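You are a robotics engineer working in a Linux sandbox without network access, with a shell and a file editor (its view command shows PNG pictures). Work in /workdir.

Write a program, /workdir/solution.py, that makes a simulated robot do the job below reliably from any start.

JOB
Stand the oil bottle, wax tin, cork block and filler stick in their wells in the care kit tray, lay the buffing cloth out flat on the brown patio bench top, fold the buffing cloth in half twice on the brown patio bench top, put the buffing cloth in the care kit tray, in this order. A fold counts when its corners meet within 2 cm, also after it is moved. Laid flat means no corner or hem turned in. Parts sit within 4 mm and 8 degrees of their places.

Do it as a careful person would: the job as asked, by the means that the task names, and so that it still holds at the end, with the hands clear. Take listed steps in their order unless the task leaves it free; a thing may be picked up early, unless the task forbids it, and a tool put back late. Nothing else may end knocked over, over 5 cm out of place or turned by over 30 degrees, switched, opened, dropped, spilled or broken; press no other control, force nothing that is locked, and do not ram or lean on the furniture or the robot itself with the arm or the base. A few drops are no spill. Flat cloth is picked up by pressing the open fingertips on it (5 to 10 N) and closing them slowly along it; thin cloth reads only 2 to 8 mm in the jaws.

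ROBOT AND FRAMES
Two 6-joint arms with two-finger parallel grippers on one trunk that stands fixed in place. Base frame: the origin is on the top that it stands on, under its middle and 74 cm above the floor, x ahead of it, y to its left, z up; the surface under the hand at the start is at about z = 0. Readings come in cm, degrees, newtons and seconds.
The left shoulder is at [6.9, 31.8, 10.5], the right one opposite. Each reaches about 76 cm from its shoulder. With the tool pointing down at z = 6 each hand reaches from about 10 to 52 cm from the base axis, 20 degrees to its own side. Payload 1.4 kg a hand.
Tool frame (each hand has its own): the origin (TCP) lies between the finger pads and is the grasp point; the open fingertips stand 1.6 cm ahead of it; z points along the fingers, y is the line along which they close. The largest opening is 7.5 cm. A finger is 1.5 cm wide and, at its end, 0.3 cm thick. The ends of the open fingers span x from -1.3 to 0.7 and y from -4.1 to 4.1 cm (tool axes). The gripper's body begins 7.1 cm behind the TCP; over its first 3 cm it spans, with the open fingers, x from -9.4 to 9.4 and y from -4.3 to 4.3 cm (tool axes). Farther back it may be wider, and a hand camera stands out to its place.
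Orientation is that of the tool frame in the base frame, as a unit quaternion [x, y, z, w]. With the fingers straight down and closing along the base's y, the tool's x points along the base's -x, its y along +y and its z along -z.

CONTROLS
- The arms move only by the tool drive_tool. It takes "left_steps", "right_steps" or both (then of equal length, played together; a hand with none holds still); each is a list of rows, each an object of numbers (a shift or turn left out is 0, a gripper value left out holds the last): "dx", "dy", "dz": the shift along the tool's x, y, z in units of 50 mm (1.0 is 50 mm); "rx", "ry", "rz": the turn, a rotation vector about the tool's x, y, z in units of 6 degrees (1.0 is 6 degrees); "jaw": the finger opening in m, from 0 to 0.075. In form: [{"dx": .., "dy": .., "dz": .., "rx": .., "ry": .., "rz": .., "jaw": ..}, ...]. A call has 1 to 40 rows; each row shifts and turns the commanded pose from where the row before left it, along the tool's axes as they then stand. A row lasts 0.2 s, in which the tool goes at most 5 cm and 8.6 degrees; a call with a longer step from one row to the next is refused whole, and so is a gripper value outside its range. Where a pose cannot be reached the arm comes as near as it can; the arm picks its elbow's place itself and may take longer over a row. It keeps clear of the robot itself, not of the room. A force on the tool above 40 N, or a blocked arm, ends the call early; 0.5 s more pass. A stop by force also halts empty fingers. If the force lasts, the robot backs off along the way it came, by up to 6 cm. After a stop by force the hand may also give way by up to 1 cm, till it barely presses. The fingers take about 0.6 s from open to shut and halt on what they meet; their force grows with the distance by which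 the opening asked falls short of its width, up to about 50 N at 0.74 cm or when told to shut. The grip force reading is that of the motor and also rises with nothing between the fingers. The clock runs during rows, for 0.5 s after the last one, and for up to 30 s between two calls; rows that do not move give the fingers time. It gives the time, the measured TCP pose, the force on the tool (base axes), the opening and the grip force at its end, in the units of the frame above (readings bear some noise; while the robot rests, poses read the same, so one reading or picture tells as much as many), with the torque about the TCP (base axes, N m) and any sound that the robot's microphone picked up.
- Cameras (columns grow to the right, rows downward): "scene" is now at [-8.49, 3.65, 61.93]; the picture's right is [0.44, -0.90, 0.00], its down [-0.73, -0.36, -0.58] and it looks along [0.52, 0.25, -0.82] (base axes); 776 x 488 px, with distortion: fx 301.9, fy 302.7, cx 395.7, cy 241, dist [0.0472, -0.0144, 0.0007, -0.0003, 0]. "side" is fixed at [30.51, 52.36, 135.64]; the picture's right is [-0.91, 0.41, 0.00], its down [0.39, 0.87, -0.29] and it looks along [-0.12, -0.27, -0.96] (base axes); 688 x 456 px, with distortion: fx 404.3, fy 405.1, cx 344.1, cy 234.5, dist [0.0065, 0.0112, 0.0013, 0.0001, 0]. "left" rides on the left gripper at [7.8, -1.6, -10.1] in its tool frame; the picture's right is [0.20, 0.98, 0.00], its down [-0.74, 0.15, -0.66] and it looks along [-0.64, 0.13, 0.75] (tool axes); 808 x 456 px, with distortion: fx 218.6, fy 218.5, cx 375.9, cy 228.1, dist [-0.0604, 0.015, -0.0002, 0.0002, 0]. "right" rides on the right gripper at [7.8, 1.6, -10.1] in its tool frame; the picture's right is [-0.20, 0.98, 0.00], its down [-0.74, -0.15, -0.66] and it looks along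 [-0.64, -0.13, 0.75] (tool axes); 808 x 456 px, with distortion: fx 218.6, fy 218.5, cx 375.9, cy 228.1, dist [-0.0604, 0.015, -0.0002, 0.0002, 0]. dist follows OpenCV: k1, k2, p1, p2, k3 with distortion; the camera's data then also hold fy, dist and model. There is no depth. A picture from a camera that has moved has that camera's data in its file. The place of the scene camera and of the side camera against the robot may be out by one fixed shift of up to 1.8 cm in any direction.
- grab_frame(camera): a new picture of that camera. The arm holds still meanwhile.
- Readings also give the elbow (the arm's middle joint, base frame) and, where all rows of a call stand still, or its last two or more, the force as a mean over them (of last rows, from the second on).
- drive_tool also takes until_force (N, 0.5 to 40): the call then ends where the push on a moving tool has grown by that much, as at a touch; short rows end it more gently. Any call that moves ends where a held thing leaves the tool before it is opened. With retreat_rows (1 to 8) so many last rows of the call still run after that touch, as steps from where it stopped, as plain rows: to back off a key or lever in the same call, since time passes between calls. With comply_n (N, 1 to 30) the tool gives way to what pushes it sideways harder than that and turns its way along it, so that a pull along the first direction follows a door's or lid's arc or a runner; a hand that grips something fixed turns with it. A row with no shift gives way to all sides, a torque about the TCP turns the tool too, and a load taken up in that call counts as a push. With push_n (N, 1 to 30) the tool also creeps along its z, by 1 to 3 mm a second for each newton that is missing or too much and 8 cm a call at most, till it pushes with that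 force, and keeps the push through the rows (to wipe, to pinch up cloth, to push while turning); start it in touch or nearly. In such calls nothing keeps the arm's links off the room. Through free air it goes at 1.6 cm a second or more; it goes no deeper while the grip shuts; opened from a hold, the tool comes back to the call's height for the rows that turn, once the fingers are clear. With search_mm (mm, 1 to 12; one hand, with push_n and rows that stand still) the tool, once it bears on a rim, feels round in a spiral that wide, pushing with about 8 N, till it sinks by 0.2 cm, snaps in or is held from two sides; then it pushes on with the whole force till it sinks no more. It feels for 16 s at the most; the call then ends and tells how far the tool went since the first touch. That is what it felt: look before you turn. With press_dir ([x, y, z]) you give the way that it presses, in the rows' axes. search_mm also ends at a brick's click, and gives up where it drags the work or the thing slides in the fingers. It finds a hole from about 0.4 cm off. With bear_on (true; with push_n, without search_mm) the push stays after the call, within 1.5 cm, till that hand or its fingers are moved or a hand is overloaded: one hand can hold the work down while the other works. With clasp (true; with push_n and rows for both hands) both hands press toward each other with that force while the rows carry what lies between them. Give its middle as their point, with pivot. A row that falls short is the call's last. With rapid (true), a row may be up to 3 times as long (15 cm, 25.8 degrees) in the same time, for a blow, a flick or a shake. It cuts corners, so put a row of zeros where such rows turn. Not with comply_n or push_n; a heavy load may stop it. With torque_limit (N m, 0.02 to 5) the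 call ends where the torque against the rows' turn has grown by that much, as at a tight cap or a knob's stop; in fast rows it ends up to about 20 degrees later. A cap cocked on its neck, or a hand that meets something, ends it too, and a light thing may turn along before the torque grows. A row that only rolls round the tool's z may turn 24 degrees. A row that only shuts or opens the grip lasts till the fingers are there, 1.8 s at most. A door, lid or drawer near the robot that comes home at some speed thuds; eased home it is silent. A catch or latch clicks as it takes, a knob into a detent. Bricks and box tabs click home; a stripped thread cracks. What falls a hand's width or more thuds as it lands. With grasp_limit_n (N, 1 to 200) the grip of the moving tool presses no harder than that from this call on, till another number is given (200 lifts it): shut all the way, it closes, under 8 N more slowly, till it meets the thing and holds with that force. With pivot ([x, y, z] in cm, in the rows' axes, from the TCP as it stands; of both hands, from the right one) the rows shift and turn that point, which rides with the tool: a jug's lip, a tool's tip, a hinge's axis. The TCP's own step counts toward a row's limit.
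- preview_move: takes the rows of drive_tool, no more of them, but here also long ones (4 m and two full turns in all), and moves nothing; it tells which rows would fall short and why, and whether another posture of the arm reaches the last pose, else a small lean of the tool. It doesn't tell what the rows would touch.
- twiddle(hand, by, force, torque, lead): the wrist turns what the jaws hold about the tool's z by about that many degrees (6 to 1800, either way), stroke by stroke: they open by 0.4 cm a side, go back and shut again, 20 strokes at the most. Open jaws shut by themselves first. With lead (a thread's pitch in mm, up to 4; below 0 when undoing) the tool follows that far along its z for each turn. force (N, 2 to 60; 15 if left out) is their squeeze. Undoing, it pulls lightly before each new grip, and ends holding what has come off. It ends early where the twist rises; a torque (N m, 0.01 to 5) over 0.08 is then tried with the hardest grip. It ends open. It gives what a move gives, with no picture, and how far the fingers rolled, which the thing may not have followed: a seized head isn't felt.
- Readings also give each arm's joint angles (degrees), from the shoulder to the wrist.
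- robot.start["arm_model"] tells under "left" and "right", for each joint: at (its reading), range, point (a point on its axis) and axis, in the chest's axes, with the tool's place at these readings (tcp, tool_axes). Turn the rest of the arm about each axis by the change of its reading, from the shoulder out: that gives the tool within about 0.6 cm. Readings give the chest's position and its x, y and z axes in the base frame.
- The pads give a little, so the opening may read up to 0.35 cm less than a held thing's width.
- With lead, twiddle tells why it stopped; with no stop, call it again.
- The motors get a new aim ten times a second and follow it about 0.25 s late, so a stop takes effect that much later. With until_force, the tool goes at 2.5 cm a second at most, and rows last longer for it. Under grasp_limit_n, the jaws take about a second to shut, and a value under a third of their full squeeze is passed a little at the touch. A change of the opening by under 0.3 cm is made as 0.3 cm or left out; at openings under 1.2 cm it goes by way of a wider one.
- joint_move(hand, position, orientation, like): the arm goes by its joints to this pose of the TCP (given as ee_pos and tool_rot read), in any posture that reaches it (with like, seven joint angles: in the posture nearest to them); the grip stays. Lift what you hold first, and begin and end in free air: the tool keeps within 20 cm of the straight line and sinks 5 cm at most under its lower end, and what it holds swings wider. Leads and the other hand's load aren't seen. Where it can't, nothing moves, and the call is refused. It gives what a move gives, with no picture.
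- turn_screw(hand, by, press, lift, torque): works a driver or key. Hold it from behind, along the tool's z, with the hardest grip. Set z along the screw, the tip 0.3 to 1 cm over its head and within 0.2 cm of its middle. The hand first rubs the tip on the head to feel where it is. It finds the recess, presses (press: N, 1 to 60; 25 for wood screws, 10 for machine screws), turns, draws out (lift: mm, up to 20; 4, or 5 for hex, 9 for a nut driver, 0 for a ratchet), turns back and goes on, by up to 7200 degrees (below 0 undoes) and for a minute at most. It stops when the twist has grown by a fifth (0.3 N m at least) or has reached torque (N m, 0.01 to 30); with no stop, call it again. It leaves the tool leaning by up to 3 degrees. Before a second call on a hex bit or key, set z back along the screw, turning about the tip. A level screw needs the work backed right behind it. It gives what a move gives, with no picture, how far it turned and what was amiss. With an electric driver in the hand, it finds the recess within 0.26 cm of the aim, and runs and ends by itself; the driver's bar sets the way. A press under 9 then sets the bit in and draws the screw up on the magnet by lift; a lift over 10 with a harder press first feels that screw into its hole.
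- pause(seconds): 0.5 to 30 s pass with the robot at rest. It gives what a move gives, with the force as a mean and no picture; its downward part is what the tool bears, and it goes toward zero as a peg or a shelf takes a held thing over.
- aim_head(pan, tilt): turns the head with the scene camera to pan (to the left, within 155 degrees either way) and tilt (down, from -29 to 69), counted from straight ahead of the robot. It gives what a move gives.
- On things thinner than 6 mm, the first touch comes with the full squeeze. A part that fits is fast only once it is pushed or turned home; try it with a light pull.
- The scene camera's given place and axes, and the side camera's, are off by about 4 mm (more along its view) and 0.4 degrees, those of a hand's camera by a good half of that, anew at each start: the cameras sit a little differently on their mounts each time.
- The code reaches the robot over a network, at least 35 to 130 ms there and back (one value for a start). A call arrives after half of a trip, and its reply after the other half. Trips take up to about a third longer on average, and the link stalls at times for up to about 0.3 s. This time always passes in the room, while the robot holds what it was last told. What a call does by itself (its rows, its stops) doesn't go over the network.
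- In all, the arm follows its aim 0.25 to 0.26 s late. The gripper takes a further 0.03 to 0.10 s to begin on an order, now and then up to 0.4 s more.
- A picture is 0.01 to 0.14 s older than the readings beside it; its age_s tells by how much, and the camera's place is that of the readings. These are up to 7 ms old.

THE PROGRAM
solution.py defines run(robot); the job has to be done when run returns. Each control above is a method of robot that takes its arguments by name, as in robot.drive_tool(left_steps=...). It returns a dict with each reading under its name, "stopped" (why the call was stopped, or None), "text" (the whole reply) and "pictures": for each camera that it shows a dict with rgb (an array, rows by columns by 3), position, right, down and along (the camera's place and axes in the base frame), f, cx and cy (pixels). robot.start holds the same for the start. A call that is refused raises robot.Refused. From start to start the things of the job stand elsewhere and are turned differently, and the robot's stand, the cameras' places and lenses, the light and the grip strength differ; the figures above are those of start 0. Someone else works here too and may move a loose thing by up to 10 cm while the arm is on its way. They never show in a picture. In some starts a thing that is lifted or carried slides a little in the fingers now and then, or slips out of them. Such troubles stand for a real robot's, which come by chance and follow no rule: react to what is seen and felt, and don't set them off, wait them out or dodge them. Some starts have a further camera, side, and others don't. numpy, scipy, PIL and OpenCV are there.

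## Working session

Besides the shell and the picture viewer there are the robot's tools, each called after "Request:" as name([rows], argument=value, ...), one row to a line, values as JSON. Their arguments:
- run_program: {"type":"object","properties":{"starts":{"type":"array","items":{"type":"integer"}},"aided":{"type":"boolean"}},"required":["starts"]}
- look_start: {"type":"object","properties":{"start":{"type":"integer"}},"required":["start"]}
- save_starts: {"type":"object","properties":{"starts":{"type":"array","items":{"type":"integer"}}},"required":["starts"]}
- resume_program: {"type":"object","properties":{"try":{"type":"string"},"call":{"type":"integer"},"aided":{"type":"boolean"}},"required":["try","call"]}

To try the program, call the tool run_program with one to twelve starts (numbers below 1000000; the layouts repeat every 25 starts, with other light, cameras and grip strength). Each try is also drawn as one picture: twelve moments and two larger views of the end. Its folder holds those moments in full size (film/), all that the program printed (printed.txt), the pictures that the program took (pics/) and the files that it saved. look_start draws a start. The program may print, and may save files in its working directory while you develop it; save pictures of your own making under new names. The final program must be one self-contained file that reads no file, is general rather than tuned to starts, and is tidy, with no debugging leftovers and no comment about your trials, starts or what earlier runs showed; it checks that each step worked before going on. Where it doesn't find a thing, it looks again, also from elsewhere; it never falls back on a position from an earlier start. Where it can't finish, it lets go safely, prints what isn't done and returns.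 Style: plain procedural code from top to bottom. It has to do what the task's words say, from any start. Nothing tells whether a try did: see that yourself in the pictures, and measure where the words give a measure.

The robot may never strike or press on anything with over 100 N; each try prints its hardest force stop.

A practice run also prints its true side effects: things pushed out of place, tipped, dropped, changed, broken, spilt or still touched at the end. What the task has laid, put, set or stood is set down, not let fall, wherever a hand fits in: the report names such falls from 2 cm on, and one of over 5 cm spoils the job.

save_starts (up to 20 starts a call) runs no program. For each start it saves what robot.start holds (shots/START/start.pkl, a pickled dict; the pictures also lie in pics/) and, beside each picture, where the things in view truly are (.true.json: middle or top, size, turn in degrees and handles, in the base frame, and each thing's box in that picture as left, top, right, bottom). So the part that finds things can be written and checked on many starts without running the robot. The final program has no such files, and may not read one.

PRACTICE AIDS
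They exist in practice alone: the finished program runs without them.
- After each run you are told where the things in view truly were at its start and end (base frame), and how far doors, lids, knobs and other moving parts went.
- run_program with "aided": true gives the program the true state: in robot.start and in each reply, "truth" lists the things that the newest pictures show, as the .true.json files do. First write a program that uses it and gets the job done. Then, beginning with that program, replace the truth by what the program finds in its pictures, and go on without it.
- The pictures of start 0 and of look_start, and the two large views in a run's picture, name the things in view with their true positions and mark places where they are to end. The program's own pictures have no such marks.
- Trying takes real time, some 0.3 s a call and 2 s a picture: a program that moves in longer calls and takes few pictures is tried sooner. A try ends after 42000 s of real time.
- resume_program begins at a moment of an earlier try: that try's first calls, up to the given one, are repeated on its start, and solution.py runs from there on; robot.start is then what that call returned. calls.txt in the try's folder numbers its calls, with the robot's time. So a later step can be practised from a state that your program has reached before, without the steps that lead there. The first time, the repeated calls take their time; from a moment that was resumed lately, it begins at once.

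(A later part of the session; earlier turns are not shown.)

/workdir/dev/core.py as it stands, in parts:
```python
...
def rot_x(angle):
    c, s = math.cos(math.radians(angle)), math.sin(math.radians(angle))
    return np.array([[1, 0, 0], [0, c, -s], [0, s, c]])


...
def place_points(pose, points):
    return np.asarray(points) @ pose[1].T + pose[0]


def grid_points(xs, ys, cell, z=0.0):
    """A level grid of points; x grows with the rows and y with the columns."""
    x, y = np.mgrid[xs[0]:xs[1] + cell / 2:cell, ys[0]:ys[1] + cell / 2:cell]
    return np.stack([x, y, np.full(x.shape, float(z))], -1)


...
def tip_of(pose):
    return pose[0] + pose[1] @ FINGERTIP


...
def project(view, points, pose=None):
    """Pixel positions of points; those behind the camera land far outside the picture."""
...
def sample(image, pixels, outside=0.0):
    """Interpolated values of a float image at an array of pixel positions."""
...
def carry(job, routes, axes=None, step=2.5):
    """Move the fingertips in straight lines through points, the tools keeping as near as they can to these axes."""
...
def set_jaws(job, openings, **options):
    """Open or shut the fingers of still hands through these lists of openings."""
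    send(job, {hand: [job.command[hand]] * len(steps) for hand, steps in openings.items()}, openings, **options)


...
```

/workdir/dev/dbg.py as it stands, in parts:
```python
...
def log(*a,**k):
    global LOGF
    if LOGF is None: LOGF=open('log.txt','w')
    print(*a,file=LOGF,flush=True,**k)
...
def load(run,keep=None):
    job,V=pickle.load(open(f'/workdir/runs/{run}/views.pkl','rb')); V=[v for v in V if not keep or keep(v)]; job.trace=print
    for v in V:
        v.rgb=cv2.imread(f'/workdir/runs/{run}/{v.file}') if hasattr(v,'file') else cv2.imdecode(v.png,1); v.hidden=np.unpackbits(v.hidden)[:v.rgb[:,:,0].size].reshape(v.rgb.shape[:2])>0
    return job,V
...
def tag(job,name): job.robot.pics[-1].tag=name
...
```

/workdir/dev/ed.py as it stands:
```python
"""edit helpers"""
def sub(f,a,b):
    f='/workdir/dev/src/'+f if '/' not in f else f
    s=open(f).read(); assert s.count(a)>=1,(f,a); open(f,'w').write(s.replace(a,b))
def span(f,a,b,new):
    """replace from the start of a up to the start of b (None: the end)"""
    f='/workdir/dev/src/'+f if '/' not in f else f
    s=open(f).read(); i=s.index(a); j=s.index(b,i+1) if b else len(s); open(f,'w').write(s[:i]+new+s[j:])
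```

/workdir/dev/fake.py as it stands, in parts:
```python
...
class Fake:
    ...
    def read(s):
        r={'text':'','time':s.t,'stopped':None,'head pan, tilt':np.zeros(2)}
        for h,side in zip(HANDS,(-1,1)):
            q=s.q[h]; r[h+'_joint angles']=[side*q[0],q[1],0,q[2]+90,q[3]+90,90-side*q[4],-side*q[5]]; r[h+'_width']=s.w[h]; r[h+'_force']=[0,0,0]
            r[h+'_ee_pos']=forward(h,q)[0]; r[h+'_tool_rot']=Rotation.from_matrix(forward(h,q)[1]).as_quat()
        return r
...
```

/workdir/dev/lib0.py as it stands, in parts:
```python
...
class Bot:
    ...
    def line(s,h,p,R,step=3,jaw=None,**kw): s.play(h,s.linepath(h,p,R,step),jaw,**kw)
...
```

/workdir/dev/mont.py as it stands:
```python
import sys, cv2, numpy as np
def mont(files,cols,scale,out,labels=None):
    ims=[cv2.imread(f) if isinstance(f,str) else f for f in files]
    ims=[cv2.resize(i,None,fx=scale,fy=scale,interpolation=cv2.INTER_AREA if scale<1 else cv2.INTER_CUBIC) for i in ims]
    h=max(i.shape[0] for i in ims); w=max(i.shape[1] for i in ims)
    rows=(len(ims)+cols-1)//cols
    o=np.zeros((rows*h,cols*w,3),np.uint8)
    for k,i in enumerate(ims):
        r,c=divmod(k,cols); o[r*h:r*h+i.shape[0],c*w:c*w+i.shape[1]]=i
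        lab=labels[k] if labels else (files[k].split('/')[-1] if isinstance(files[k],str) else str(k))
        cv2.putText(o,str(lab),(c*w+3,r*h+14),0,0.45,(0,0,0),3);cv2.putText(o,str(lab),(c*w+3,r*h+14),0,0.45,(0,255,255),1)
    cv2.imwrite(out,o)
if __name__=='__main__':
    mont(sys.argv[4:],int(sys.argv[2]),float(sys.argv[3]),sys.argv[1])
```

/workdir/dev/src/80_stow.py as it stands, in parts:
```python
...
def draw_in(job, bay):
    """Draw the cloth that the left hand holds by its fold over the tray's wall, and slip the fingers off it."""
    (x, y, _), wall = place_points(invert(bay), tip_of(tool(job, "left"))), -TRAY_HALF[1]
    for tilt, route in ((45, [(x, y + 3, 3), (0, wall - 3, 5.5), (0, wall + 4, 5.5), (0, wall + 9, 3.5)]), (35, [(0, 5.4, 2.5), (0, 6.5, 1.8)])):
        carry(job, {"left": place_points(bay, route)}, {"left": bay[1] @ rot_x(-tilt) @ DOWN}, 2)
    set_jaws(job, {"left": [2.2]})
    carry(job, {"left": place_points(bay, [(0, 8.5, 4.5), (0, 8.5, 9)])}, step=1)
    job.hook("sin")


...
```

View /workdir/dev/m1.png

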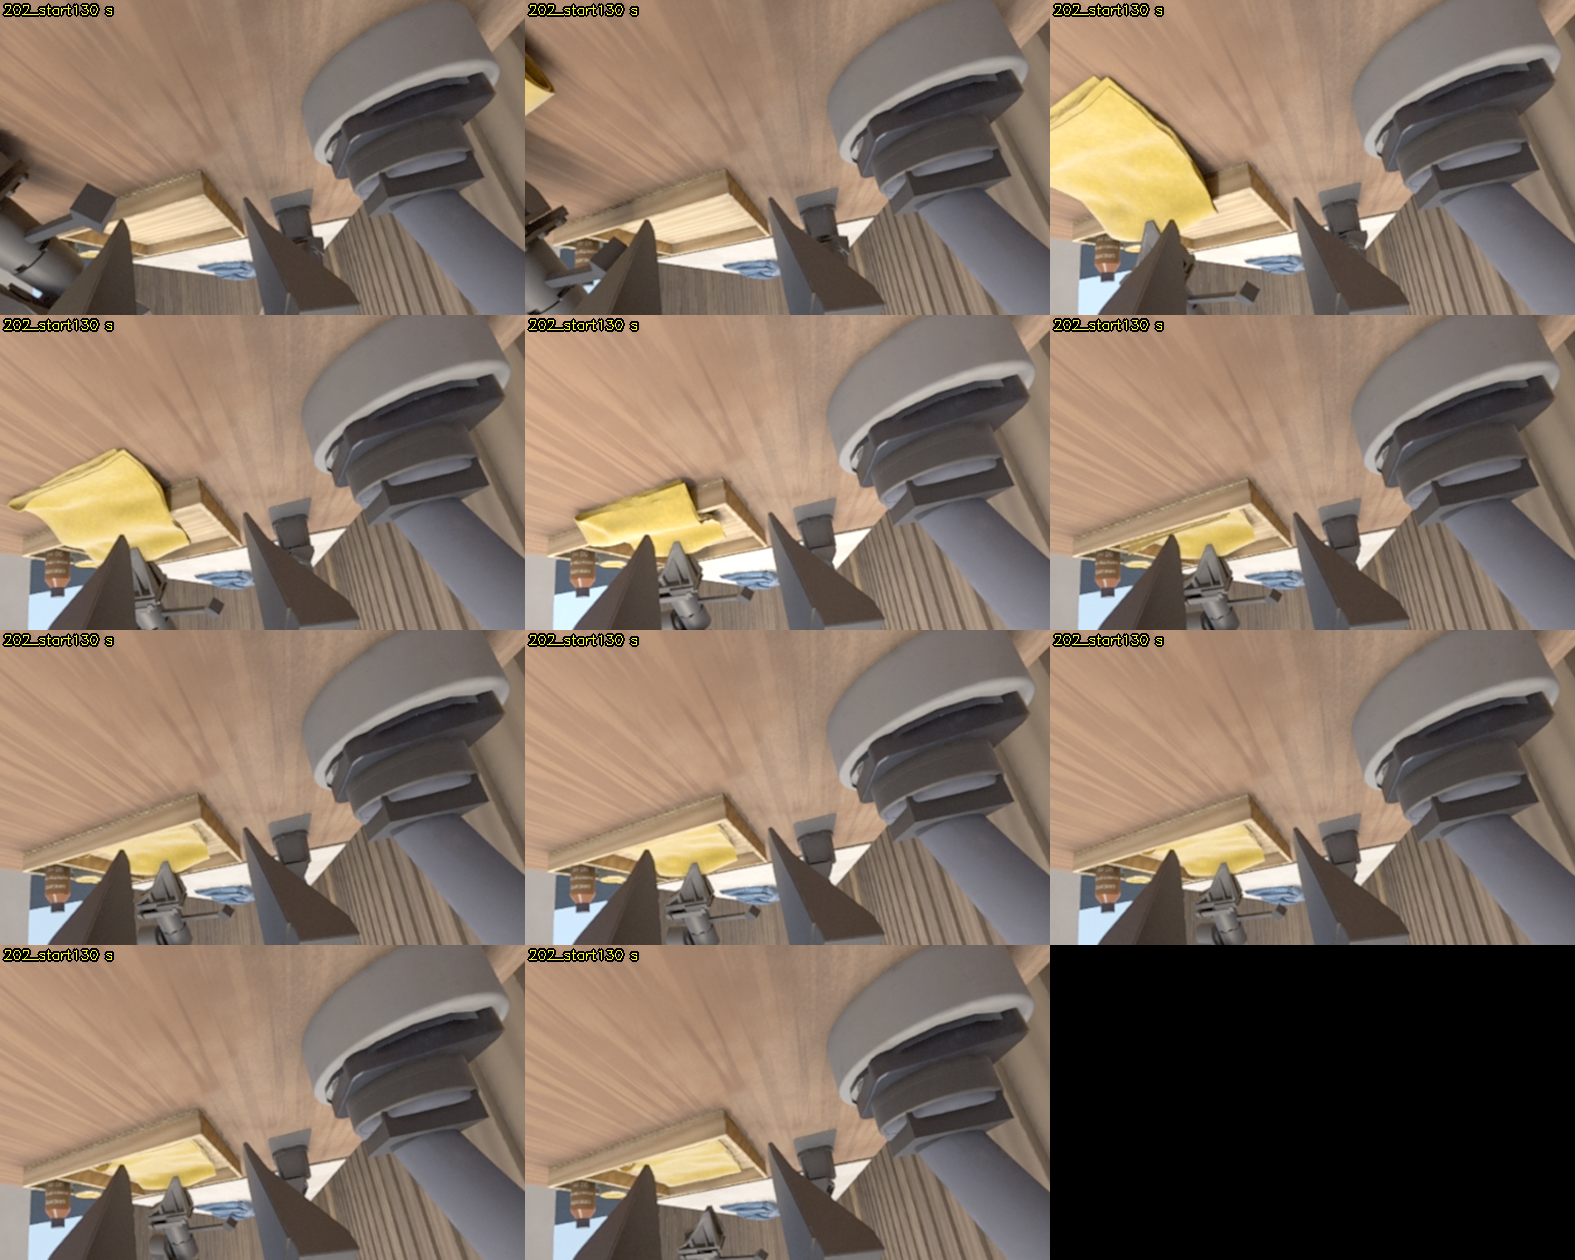

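```bash
cd /workdir/dev; python3 - <<'E'
from ed import *
f='80_stow.py'
span(f,'    for tilt, route in','    set_jaws(job, {"left": [2.2]})','''    for tilt, step, route in ((45, 2, [(x, y + 3, 3), (0, wall - 3, 6.5), (0, wall + 2, 7)]),
                              (35, 0.9, [(0, wall + 6, 7), (0, wall + 11, 6.5), (0, 5, 3), (0, 6.5, 1.8)])):
        carry(job, {"left": place_points(bay, route)}, {"left": bay[1] @ rot_x(-tilt) @ DOWN}, step)
''')
E
cat sum2.py; python3 sum2.py 153 | cut -c1-1500
```

```text
import sys,glob,re
for f in sorted(glob.glob(f'/workdir/runs/{sys.argv[1]}*/log.txt')):
    L=open(f).read().splitlines(); out=[]
    for l in L:
        if l.startswith('DONE filler'): out.append('parts@'+l.split()[3])
        elif l.startswith('@'):
            w=l.split(); name=w[1]
            if name in('flat','turned','moved'):
                s=('' if name=='flat' else name)+w[7]
                m=re.search(r'gaps \[(.*?)\] shear (\S+)',l)
                if m and float(w[7])>.9: g=[float(x) for x in m[1].split()]; s+=f'(g{g.index(max(g))}={max(g)},s{m[2]})'
                out.append(s)
            elif name in('fold','squared','stow'):
                p=[float(x) for x in re.search(r'pairs \[(.*?)\]',l)[1].split()]
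                out.append(f'{name.upper()}[{w[3]}]'+(f'{p[0]}/{p[1]}' if p[5]>25 else f'{p[5]}'))
        elif l.startswith('lay '): out.append('OUT' if 'True' in l else 'IN')
        elif l.startswith('turn'): out.append(l.replace(' ','_').upper())
        elif l.startswith('TROUBLE') or l.startswith('Stopped'): out.append('!<'+re.sub(r'stopped in row \d+ ','',l[8:])[:48]+'>')
        elif 'Error' in l: out.append(l)
    print('==',f.split('/')[-2],' '.join(out))
== 153_start161 parts@326.6 0.21 0.26 OUT 0.37 IN 0.92(g1=26.0,s6.4) OUT 0.87 IN !<the fingers don't get hold of the cloth> 0.88 IN 0.82 !<(right hand): the held thing left the tool; the > 0.2 IN 0.68 OUT 0.82 IN 0.98(g0=0.9,s0.4) FOLD[515]0.1/1.0 FOLD[523]0.2/0.9 FOLD[565]1.8 SQUARED[587]1.8 SQUARED[607]2.7 STOW[622]2.1 STOW[630]1.9 STOW[638]1.9 STOW[647]1.9 STOW[656]1.9 STOW[668]1.0
== 153_start162 parts@319.7 0.21 0.31 IN 0.51 OUT 0.51 IN 0.46 OUT 0.9 IN 0.93(g3=0.8,s-0.4) OUT 0.92(g3=1.3,s-0.3) IN 0.98(g1=2.2,s1.8) 0.88 OUT 0.9 TURN_TUCK turned0.79 IN 0.74 OUT 0.82 IN 0.98(g1=1.6,s0.5) 0.91(g1=0.8,s-2.8) !<the left hand can't get down at [44.  -4.5]> 0.91(g1=0.8,s-2.8) !<the left hand can't get down at [44.  -4.5]> 0.91(g1=0.8,s-2.8) !<the left hand can't get down at [44.  -4.5]> 0.91(g1=0.8,s-2.7) !<the left hand can't get down at [44.  -4.5]> 0.91(g1=0.8,s-2.7) OUT 0.91(g1=17.5,s0.4) IN 0.86     if name=='flat' and job.reading['time']>LIMIT[0]: log(s); raise KeyError('time') KeyError: 'time'
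== 153_start163 parts@268.4 0.2 0.24 OUT 0.5 IN 0.99(g3=0.7,s0.2) FOLD[272]0.4/1.6 FOLD[280]0.4/1.6 FOLD[323]3.3 SQUARED[347]3.2 SQUARED[367]3.1 STOW[382]3.2 STOW[395]3.3 STOW[408]3.5 STOW[420]3.6 STOW[432]3.6 !<the fingers don't get hold of the folded cloth> STOW[443]3.6 !<the fingers don't get hold of the folded cloth> STOW[456]3.6
== 153_start164 parts@290.5 0.21 0.33 OUT 0.39 OUT !<the right hand can't reach [ 55.1 -27.6   4. ]> 0.39 OUT !<the fingers don't get hold of the cloth> 0.43 IN 0.96(g1=3.5,s2.9) TURN_TUCK turned0.8 IN 0.97(g1=3.0,s2.6) TURN_TUCK turned0.92(g0=3.3,s-3.2) IN 0.99(g0=1.0,s-0.4) 1.0(g0=1.0,s-0.3) FOLD[401]0.7/1.2 FOLD[409]0.7/1.3 !<(left hand): the held thing left the tool; the c> 0.46 IN !<(left hand): the force on the tool passed its li> 0.47 IN 0.47 OUT 0.4 TURN_ROUND 0.41 IN 0.96(g2=1.3,s-1.2) 0.97(g2=1.2,s-0.5) 0.97(g2=1.2,s-0.4) FOLD[584]0.5/1.4 FOLD[592]0.4/1.3 !<the cloth isn't held by its middle> 0.32     if name=='flat' and job.reading['time']>LIMIT[0]: log(s); raise KeyError('time') KeyError: 'time'
== 153_start165 parts@262.2 0.23 0.32 OUT 0.67 IN 0.9 0.9 0.91(g3=1.3,s0.0) 0.91(g3=1.2,s0.2) 0.9 0.91(g3=1.3,s-0.1) IN 0.89 OUT 0.95(g3=2.6,s-1.3) 0.98(g2=1.9,s-2.4) 0.99(g2=1.3,s-1.7) TURN_TUCK turned0.76 IN 0.9 OUT 0.86 IN 0.9 0.9 0.9 0.9 0.9 0.9 OUT !<left hand out of reach, approached as far as the> 0.88 0.85 OUT 0.86 IN 0.86 OUT !<(left hand): the held thing left the tool; the c> 0.17 0.14     if name=='flat' and job.reading['time']>LIMIT[0]: log(s); raise KeyError('time') KeyError: 'time'
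== 153_start166 parts@262.9 0.23 0.35 OUT 0.78 IN 0.97(g1=1.8,s2.4) 0.91(g1=2.0,s-1.5) 0.9 TURN_TUCK turned0.83 IN 0.99(g2=1.0,s0.3) FOLD[326]0.8/1.4 FOLD[334]0.7/1.3 FOLD[373]3.9 SQUARED[398]3.1 SQUARED[422]3.3 STOW[437]3.3 STOW[449]2.7 STOW[461]3.0 !<the fingers don't get hold of the folded cloth> STOW[472]3.0 !<the fingers don't get hold of the folded cloth> STOW[485]3.0 STOW[497]2.9 !<left hand out of reach, approached as far as the> !<the tray isn't in sight> !< the tray isn't in sight. Not done: put the clot>
== 153_start167 parts@261.0 0.25 0.23 OUT 0.59 IN 0.77 IN 0.71 OUT 0.95(g0=1.8,s-1.7) 0.97(g0=2.1,s-1.0) 0.96(g0=1.7,s0.2) IN 0.98(g0=0.8,s-0.7) 0.99(g0=0.7,s-0.6) 0.99(g0=0.8,s-0.6) 0.99(g0=0.8,s-0.6) FOLD[399]0.5/1.3 FOLD[407]0.4/1.3 !<the cloth isn't held by its middle> 0.32 IN 0.55 OUT 0.72 OUT 0.8 IN 0.9 OUT 0.94(g0=0.8,s-2.1) 0.96(g0=0.8,s-1.7) 0.97(g1=0.9,s-1.6) 0.97(g0=0.8,s-1.5) 0.97(g0=0.8,s-1.4)     if name=='flat' and job.reading['time']>LIMIT[0]: log(s); raise KeyError('time') KeyError: 'time'
== 153_start168 parts@288.3 0.21 0.32 IN !<the fingers don't get hold of the cloth> 0.32 OUT 0.44 IN 0.71 OUT 0.97(g1=0.6,s-0.6) 0.97(g0=0.6,s-0.5) 0.97(g1=0.6,s-0.2) FOLD[357]0.4/0.4 FOLD[365]0.4/0.4 FOLD[408]5.5 !<the fold has come out askew> 0.27 OUT 0.34 IN 0.35 OUT 0.69 IN 0.79 OUT 0.93(g2=1.0,s-1.8) 0.97(g2=0.7,s-0.2) !<the cloth isn't held by its middle> 0.65 OUT 0.96(g0=2.5,s-2.4) 0.93(g0=1.0,s1.3)     if name=='flat' and job.reading['time']>LIMIT[0]: log(s); raise KeyError('time') KeyError: 'time'
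== 153_start169 parts@296.7 0.22 0.33 OUT 0.39 IN 0.94(g1=22.6,s3.2) OUT 0.88 IN 0.93(g1=25.9,s5.5) OUT 0.88 IN 0.96(g1=0.7,s0.7) FOLD[371]1.7/3.2 FOLD[379]1.6/3.2 FOLD[387]1.6/3.2 !<the fingers don't get hold of the cloth's middle> 0.42 IN 0.51 OUT 0.95(g1=0.8,s-0.7) 0.95(g1=0.8,s-0.4) 0.95(g1=0.8,s-0.1) 0.95(g2=0.9,s-0.1) 0.96(g2=0.9,s-0.0) FOLD[529]0.3/0.5 FOLD[537]0.2/0.5 FOLD[578]0.8 SQUARED[599]0.8 SQUARED[617]1.0 STOW[632]0.8 STOW[641]0.8 STOW[650]0.8 STOW[662]4.3 !<the tray isn't in sight> !<the tray isn't in sight> STOW[682]6.5 !< the tray isn't in sight. Not done: put the clot>
== 153_start170 parts@223.7 0.2 0.29 IN 0.47 OUT 0.82 IN 0.96(g1=3.1,s2.2) TURN_TUCK turned0.84 IN 0.99(g3=1.0,s0.1) FOLD[300]0.4/0.5 FOLD[308]0.4/0.5 !<the fingers don't get hold of the cloth's middle> 0.42 IN 0.51 OUT 0.44 IN 0.87 OUT 0.97(g1=3.5,s1.6) TURN_TUCK turned0.88 IN 0.97(g1=3.1,s1.6) TURN_TUCK turned0.85 IN 0.88 OUT 0.95(g0=1.2,s0.3) FOLD[539]0.6/8.6 FOLD[547]0.6/8.6 !<the cloth isn't held by its middle> 0.33 IN 0.5     if name=='flat' and job.reading['time']>LIMIT[0]: log(s); raise KeyError('time') KeyError: 'time'
== 153_start171 !<the wax tin isn't where it was> parts@336.7 0.24 0.41 OUT 0.52 IN 0.9 OUT !<(left hand): the force on the tool passed its li> 0.9 OUT 0.94(g1=4.8,s2.6) TURN_TUCK turned0.72 IN 0.95(g1=1.6,s-0.7) 0.97(g1=1.0,s-1.7) 0.97(g2=0.8,s-0.7) 0.97(g2=0.8,s-0.5) 0.97(g2=0.8,s-0.4) 0.96(g2=0.8,s-0.3) OUT 0.97(g0=0.6,s-1.0) 0.98(g2=0.6,s-0.2) FOLD[448]0.2/0.6 FOLD[456]0.2/0.7 FOLD[501]2.8 SQUARED[525]2.7 SQUARED[545]2.7 STOW[560]2.7 STOW[572]2.5 STOW[584]2.9 STOW[596]3.1 STOW[609]3.1 STOW[622]4.0 STOW[634]4.0 !< it doesn't stay in the bay. Not done: put the c>
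== 153_start172 parts@272.5 0.21 0.42 OUT 0.45 IN 0.97(g2=0.8,s0.9) 0.98(g2=0.8,s0.7) FOLD[283]0.8/11.2 FOLD[291]0.9/11.6 FOLD[332]2.5 SQUARED[355]2.5 SQUARED[372]2.5 STOW[387]2.4 STOW[400]5.4 STOW[412]5.4 STOW[425]5.3 !<the fingers don't get hold of the folded cloth> STOW[436]5.3 !<the fingers don't get hold of the folded cloth> STOW[447]5.2 !<the fingers don't get hold of the folded cloth> STOW[458]5.2 !<the fingers don't get hold of the folded cloth> !< the fingers don't get hold of the folded cloth.>
```

```bash
cd /workdir/dev; cat show.py | head -60; cat > fl.py <<'E'
"""fl.py runprefix lo hi [cols]: top-down scene views of flatten steps with cover in range"""
from show import *
import re
ims=[];lab=[]
for d in sorted(sum([glob.glob(f'/workdir/runs/{r}*') for r in sys.argv[1].split(',')],[])):
    run=d.split('/')[-1]; job,V=load(run,lambda v:v.cam=='scene' and v.tag and v.tag[:4] in('flat','turn'))
    L=open(d+'/log.txt').read().splitlines(); prev={}; last=''
    for l in L:
        if l.startswith('lay '): last='OUT' if 'True' in l else 'IN'
        if l.startswith('@'): prev[int(l.split()[0][1:])]=(last,l); last='-'
    for v in V:
        k=int(re.search(r'\d+',v.tag)[0]); how,l=prev[k]; c=float(v.tag.split()[1])
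        if how=='-' or not float(sys.argv[2])<=c<=float(sys.argv[3]): continue
        G=grid_points((12,62),(-48,2),.19,.2)[::-1,::-1]; im=np.ascontiguousarray(sample(v.rgb.astype(np.float32),project(v,G))[...,::-1]); im=np.clip(im*235/np.percentile(im[...,2],97),0,255).astype(np.uint8)
        for i,p in enumerate(v.truth['buffing cloth']['own_corners']): cv2.circle(im,(int((2-p[1])/.19),int((62-p[0])/.19)),2,(255,0,0) if i%2 else (0,0,255),-1)
        ims.append(im); lab.append(f"{run[-3:]}.{k} {how} {c} {re.search(r'cover (\S+)',l)[1]}")
mont(ims,int(sys.argv[4]) if len(sys.argv)>4 else 7,1,'/workdir/dev/m1.png',lab)
E
python3 fl.py 153 0.86 1
```

```text
"""show.py run[,run] [tagfilter] : top views of the logged scene/side pictures"""
import sys; sys.path.insert(0,'/workdir/dev')
from dbg import *
from mont import mont
import glob
def top(v,xs=(5,65),ys=(-58,12),cell=.22,z=0.2):
    G=grid_points(xs,ys,cell,z)[::-1,::-1]; im=sample(v.rgb.astype(np.float32),project(v,G)).astype(np.uint8)[:,:,::-1].copy()
    t=v.truth.get('buffing cloth')
    if t:
        for k,p in enumerate(t['own_corners']):
            p=on_plane(v,project(v,np.array(p,float)),z); c=(int((G[0,0,1]-p[1])/cell),int((G[0,0,0]-p[0])/cell)); cv2.circle(im,c,2,(0,0,255),-1); cv2.putText(im,str(k),(c[0]+3,c[1]),0,.4,(255,0,0),1)
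    for h,p in getattr(v,'spots',{}).items():
        a,b=[tip_of(p)+s*2*p[1][:,1] for s in (1,-1)]; cv2.line(im,*[(int((G[0,0,1]-q[1])/cell),int((G[0,0,0]-q[0])/cell)) for q in (a,b)],(0,160,0) if h=='left' else (255,0,255),2)
    return im
if __name__=='__main__':
    ims=[];lab=[]; tags=sys.argv[2].split(',') if len(sys.argv)>2 else None
    for d in sorted(sum([glob.glob(f'/workdir/runs/{r}*') for r in sys.argv[1].split(',')],[])):
        run=d.split('/')[-1]; job,V=load(run,lambda v:v.tag)
        for v in V:
            if v.tag and (not tags or any(v.tag.startswith(t) for t in tags)):
                if v.cam=='side': v.pose=v.given[0]+job.scene_error[:3],v.given[1]
                ims.append(top(v) if v.cam not in HANDS else cv2.resize(v.rgb[20:340,170:580,::-1],(319,273))); lab.append(run[9:]+' '+v.tag)
    mont(ims,int(sys.argv[3]) if len(sys.argv)>3 else min(5,len(ims)),float(sys.argv[4]) if len(sys.argv)>4 else 1,'/workdir/dev/m1.png',lab)
```

View /workdir/dev/m1.png

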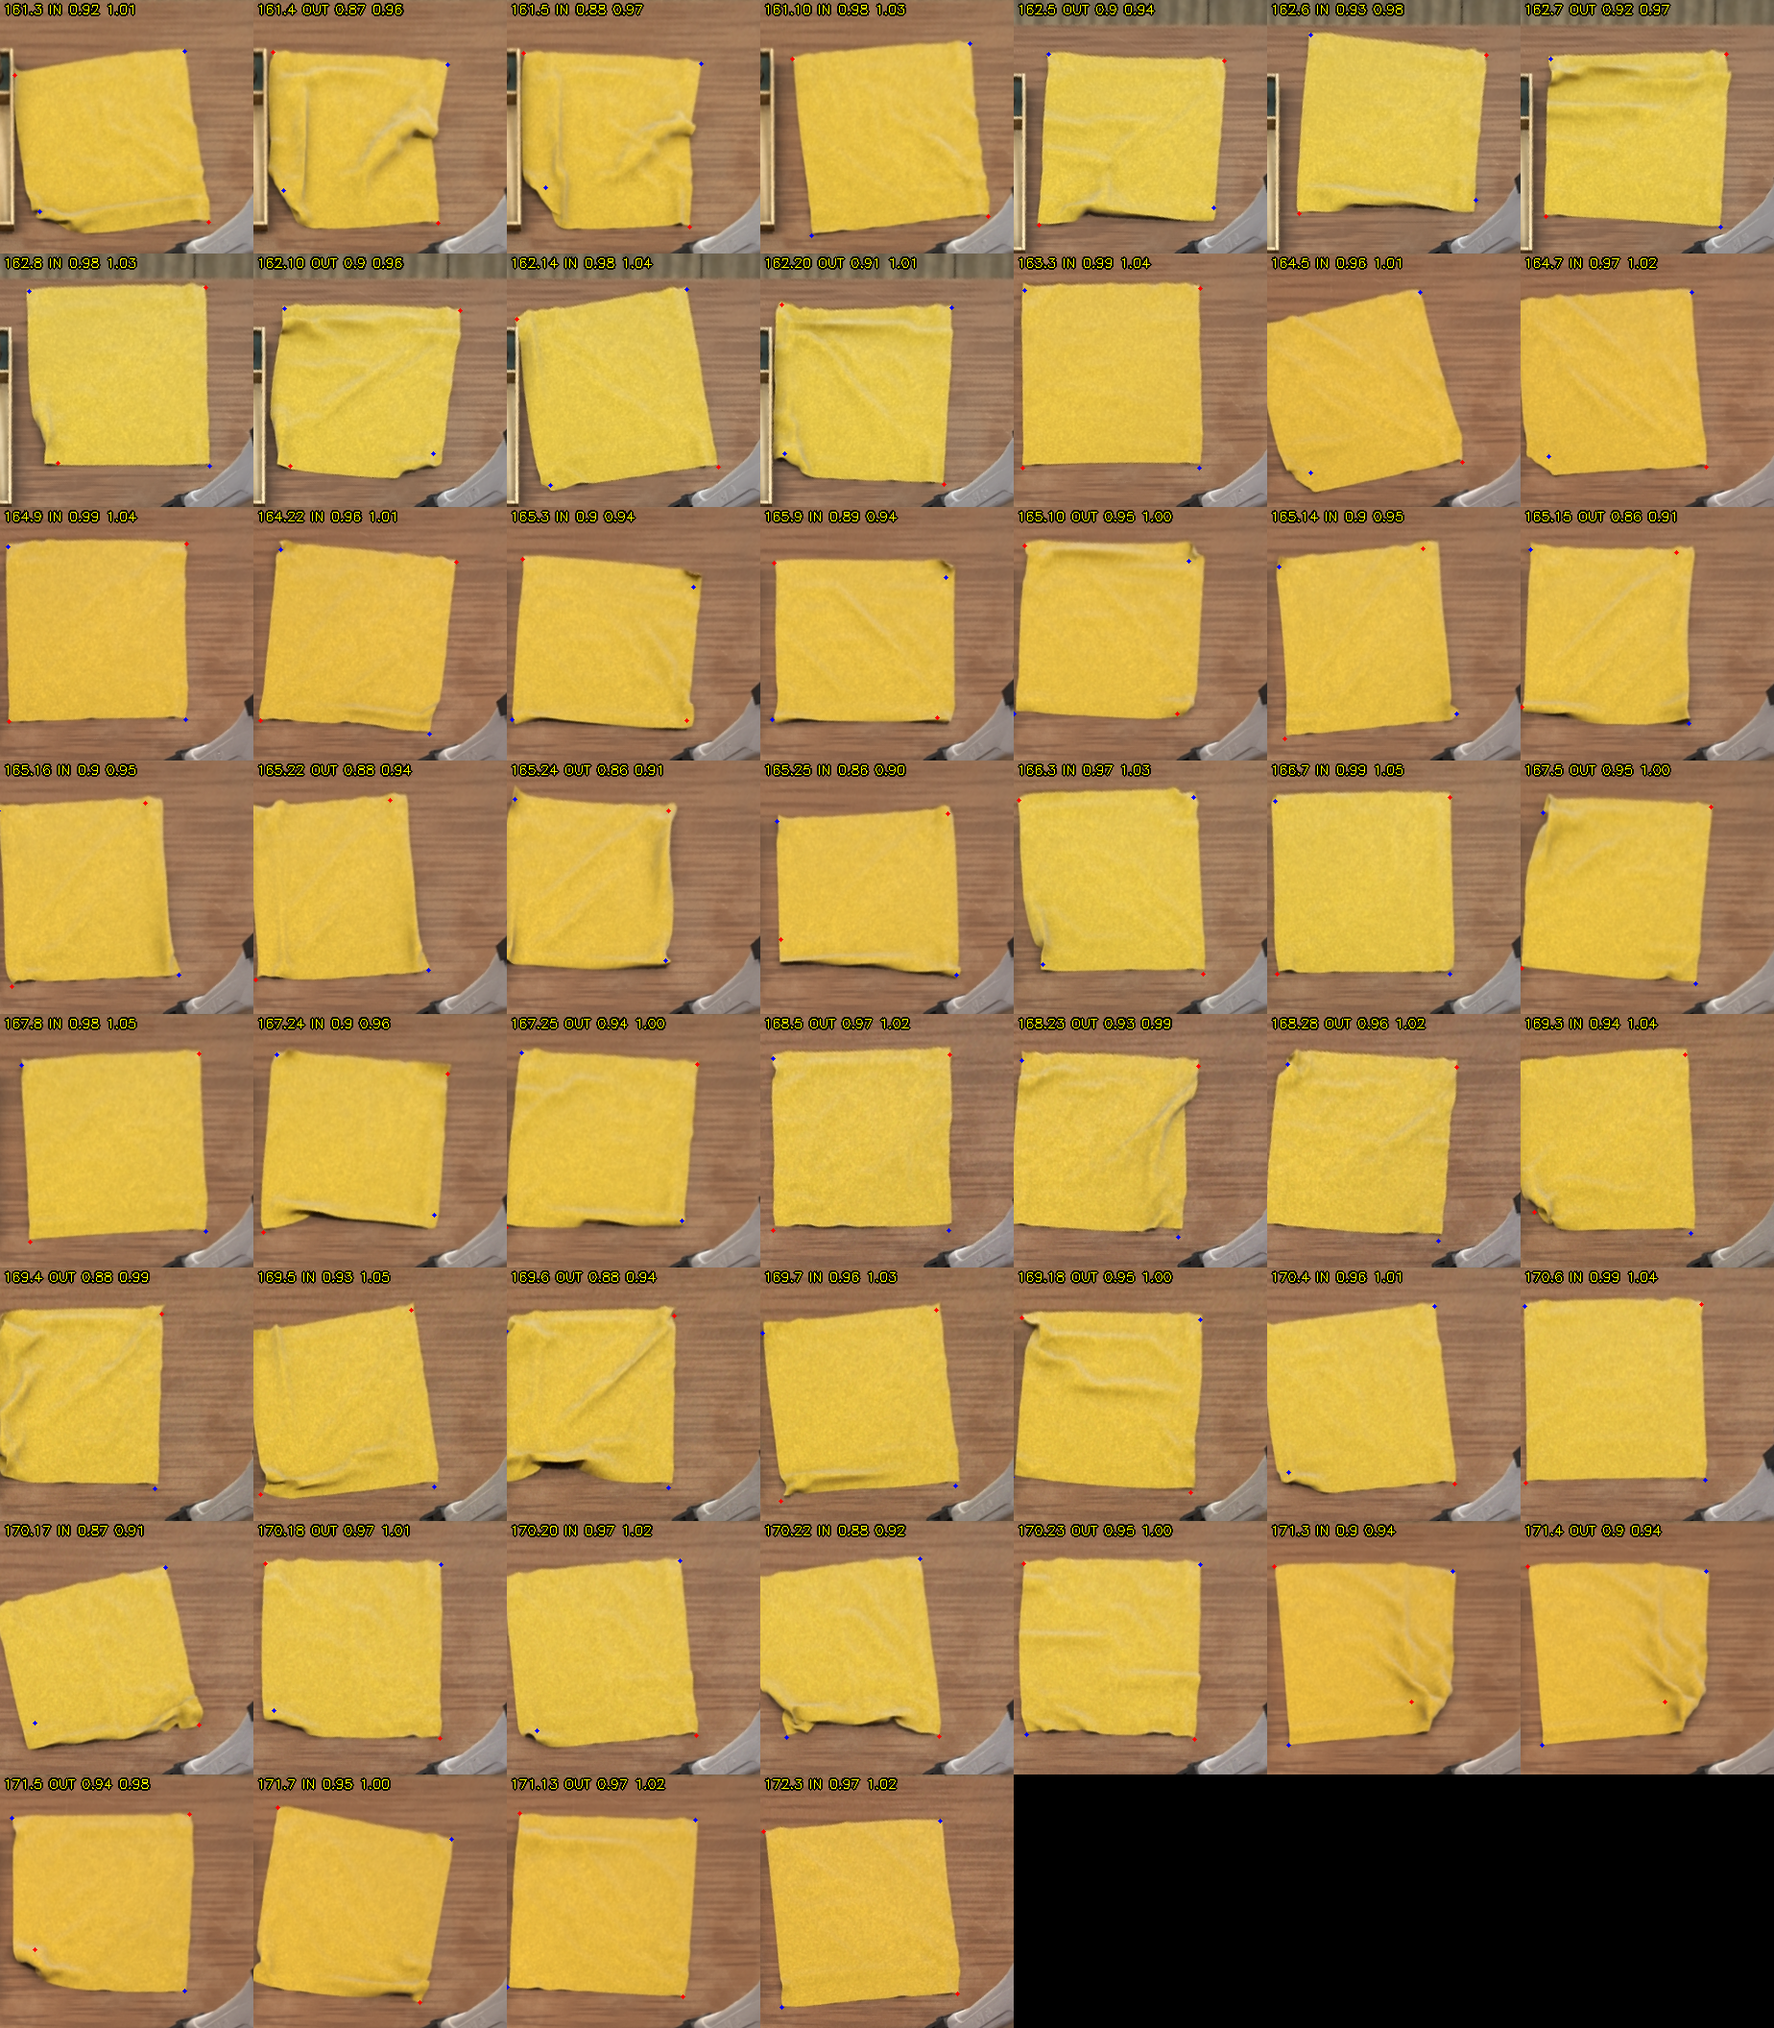

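```bash
cd /workdir/dev; cat > fl2.py <<'E'
"""fl2.py runprefix how lo: before/after pairs of lays"""
from show import *
import re
ims=[];lab=[]
def pic(v):
    c=.23; G=grid_points((8,62),(-50,4),c,.2)[::-1,::-1]; im=np.ascontiguousarray(sample(v.rgb.astype(np.float32),project(v,G))[...,::-1]); im=np.clip(im*235/np.percentile(im[...,2],97),0,255).astype(np.uint8); px=lambda p:(int((4-p[1])/c),int((62-p[0])/c))
    for i,p in enumerate(v.truth['buffing cloth']['own_corners']): cv2.circle(im,px(p),2,(255,0,0) if i%2 else (0,0,255),-1)
    return im,px
for d in sorted(sum([glob.glob(f'/workdir/runs/{r}*') for r in sys.argv[1].split(',')],[])):
    run=d.split('/')[-1]; job,V=load(run,lambda v:v.cam=='scene' and v.tag and v.tag[:4] in('flat','turn'))
    V={int(re.search(r'\d+',v.tag)[0]):v for v in V}; B=re.split(r'^@',open(d+'/log.txt').read(),flags=re.M)[1:]
    for b in B:
        k=int(b.split()[0]); m=re.search(r'^lay .* (True|False)',b,re.M)
        if not m or k+1 not in V or 'TROUBLE' in b or (m[1]=='True')!=(sys.argv[2]=='OUT') or not float(sys.argv[3])<=float(V[k+1].tag.split()[1])<=float((sys.argv+[1])[4]): continue
        im,px=pic(V[k])
        for h,p in getattr(V[k],'spots',{}).items(): cv2.line(im,*[px(tip_of(p)+s*2*p[1][:,1]) for s in (1,-1)],(0,160,0) if h=='left' else (255,0,255),2)
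        a=re.search(r'^apart (.*)',b,re.M)[1].replace(' ','').replace('),(',' ').replace('[(',' ').replace(')]','')
        ims+=[im,pic(V[k+1])[0]]; lab+=[f"{run[-3:]}.{k} "+' '.join(re.findall(r'pinch (.)\w+ .* w (\S+)',b) and [x+y for x,y in re.findall(r'pinch (.)\w+ .* w (\S+)',b)]),V[k+1].tag.split()[1]+' '+a]
mont(ims,8,1,'/workdir/dev/m1.png',lab)
E
python3 fl2.py 153 IN 0.85
```

```text
(no output)
```

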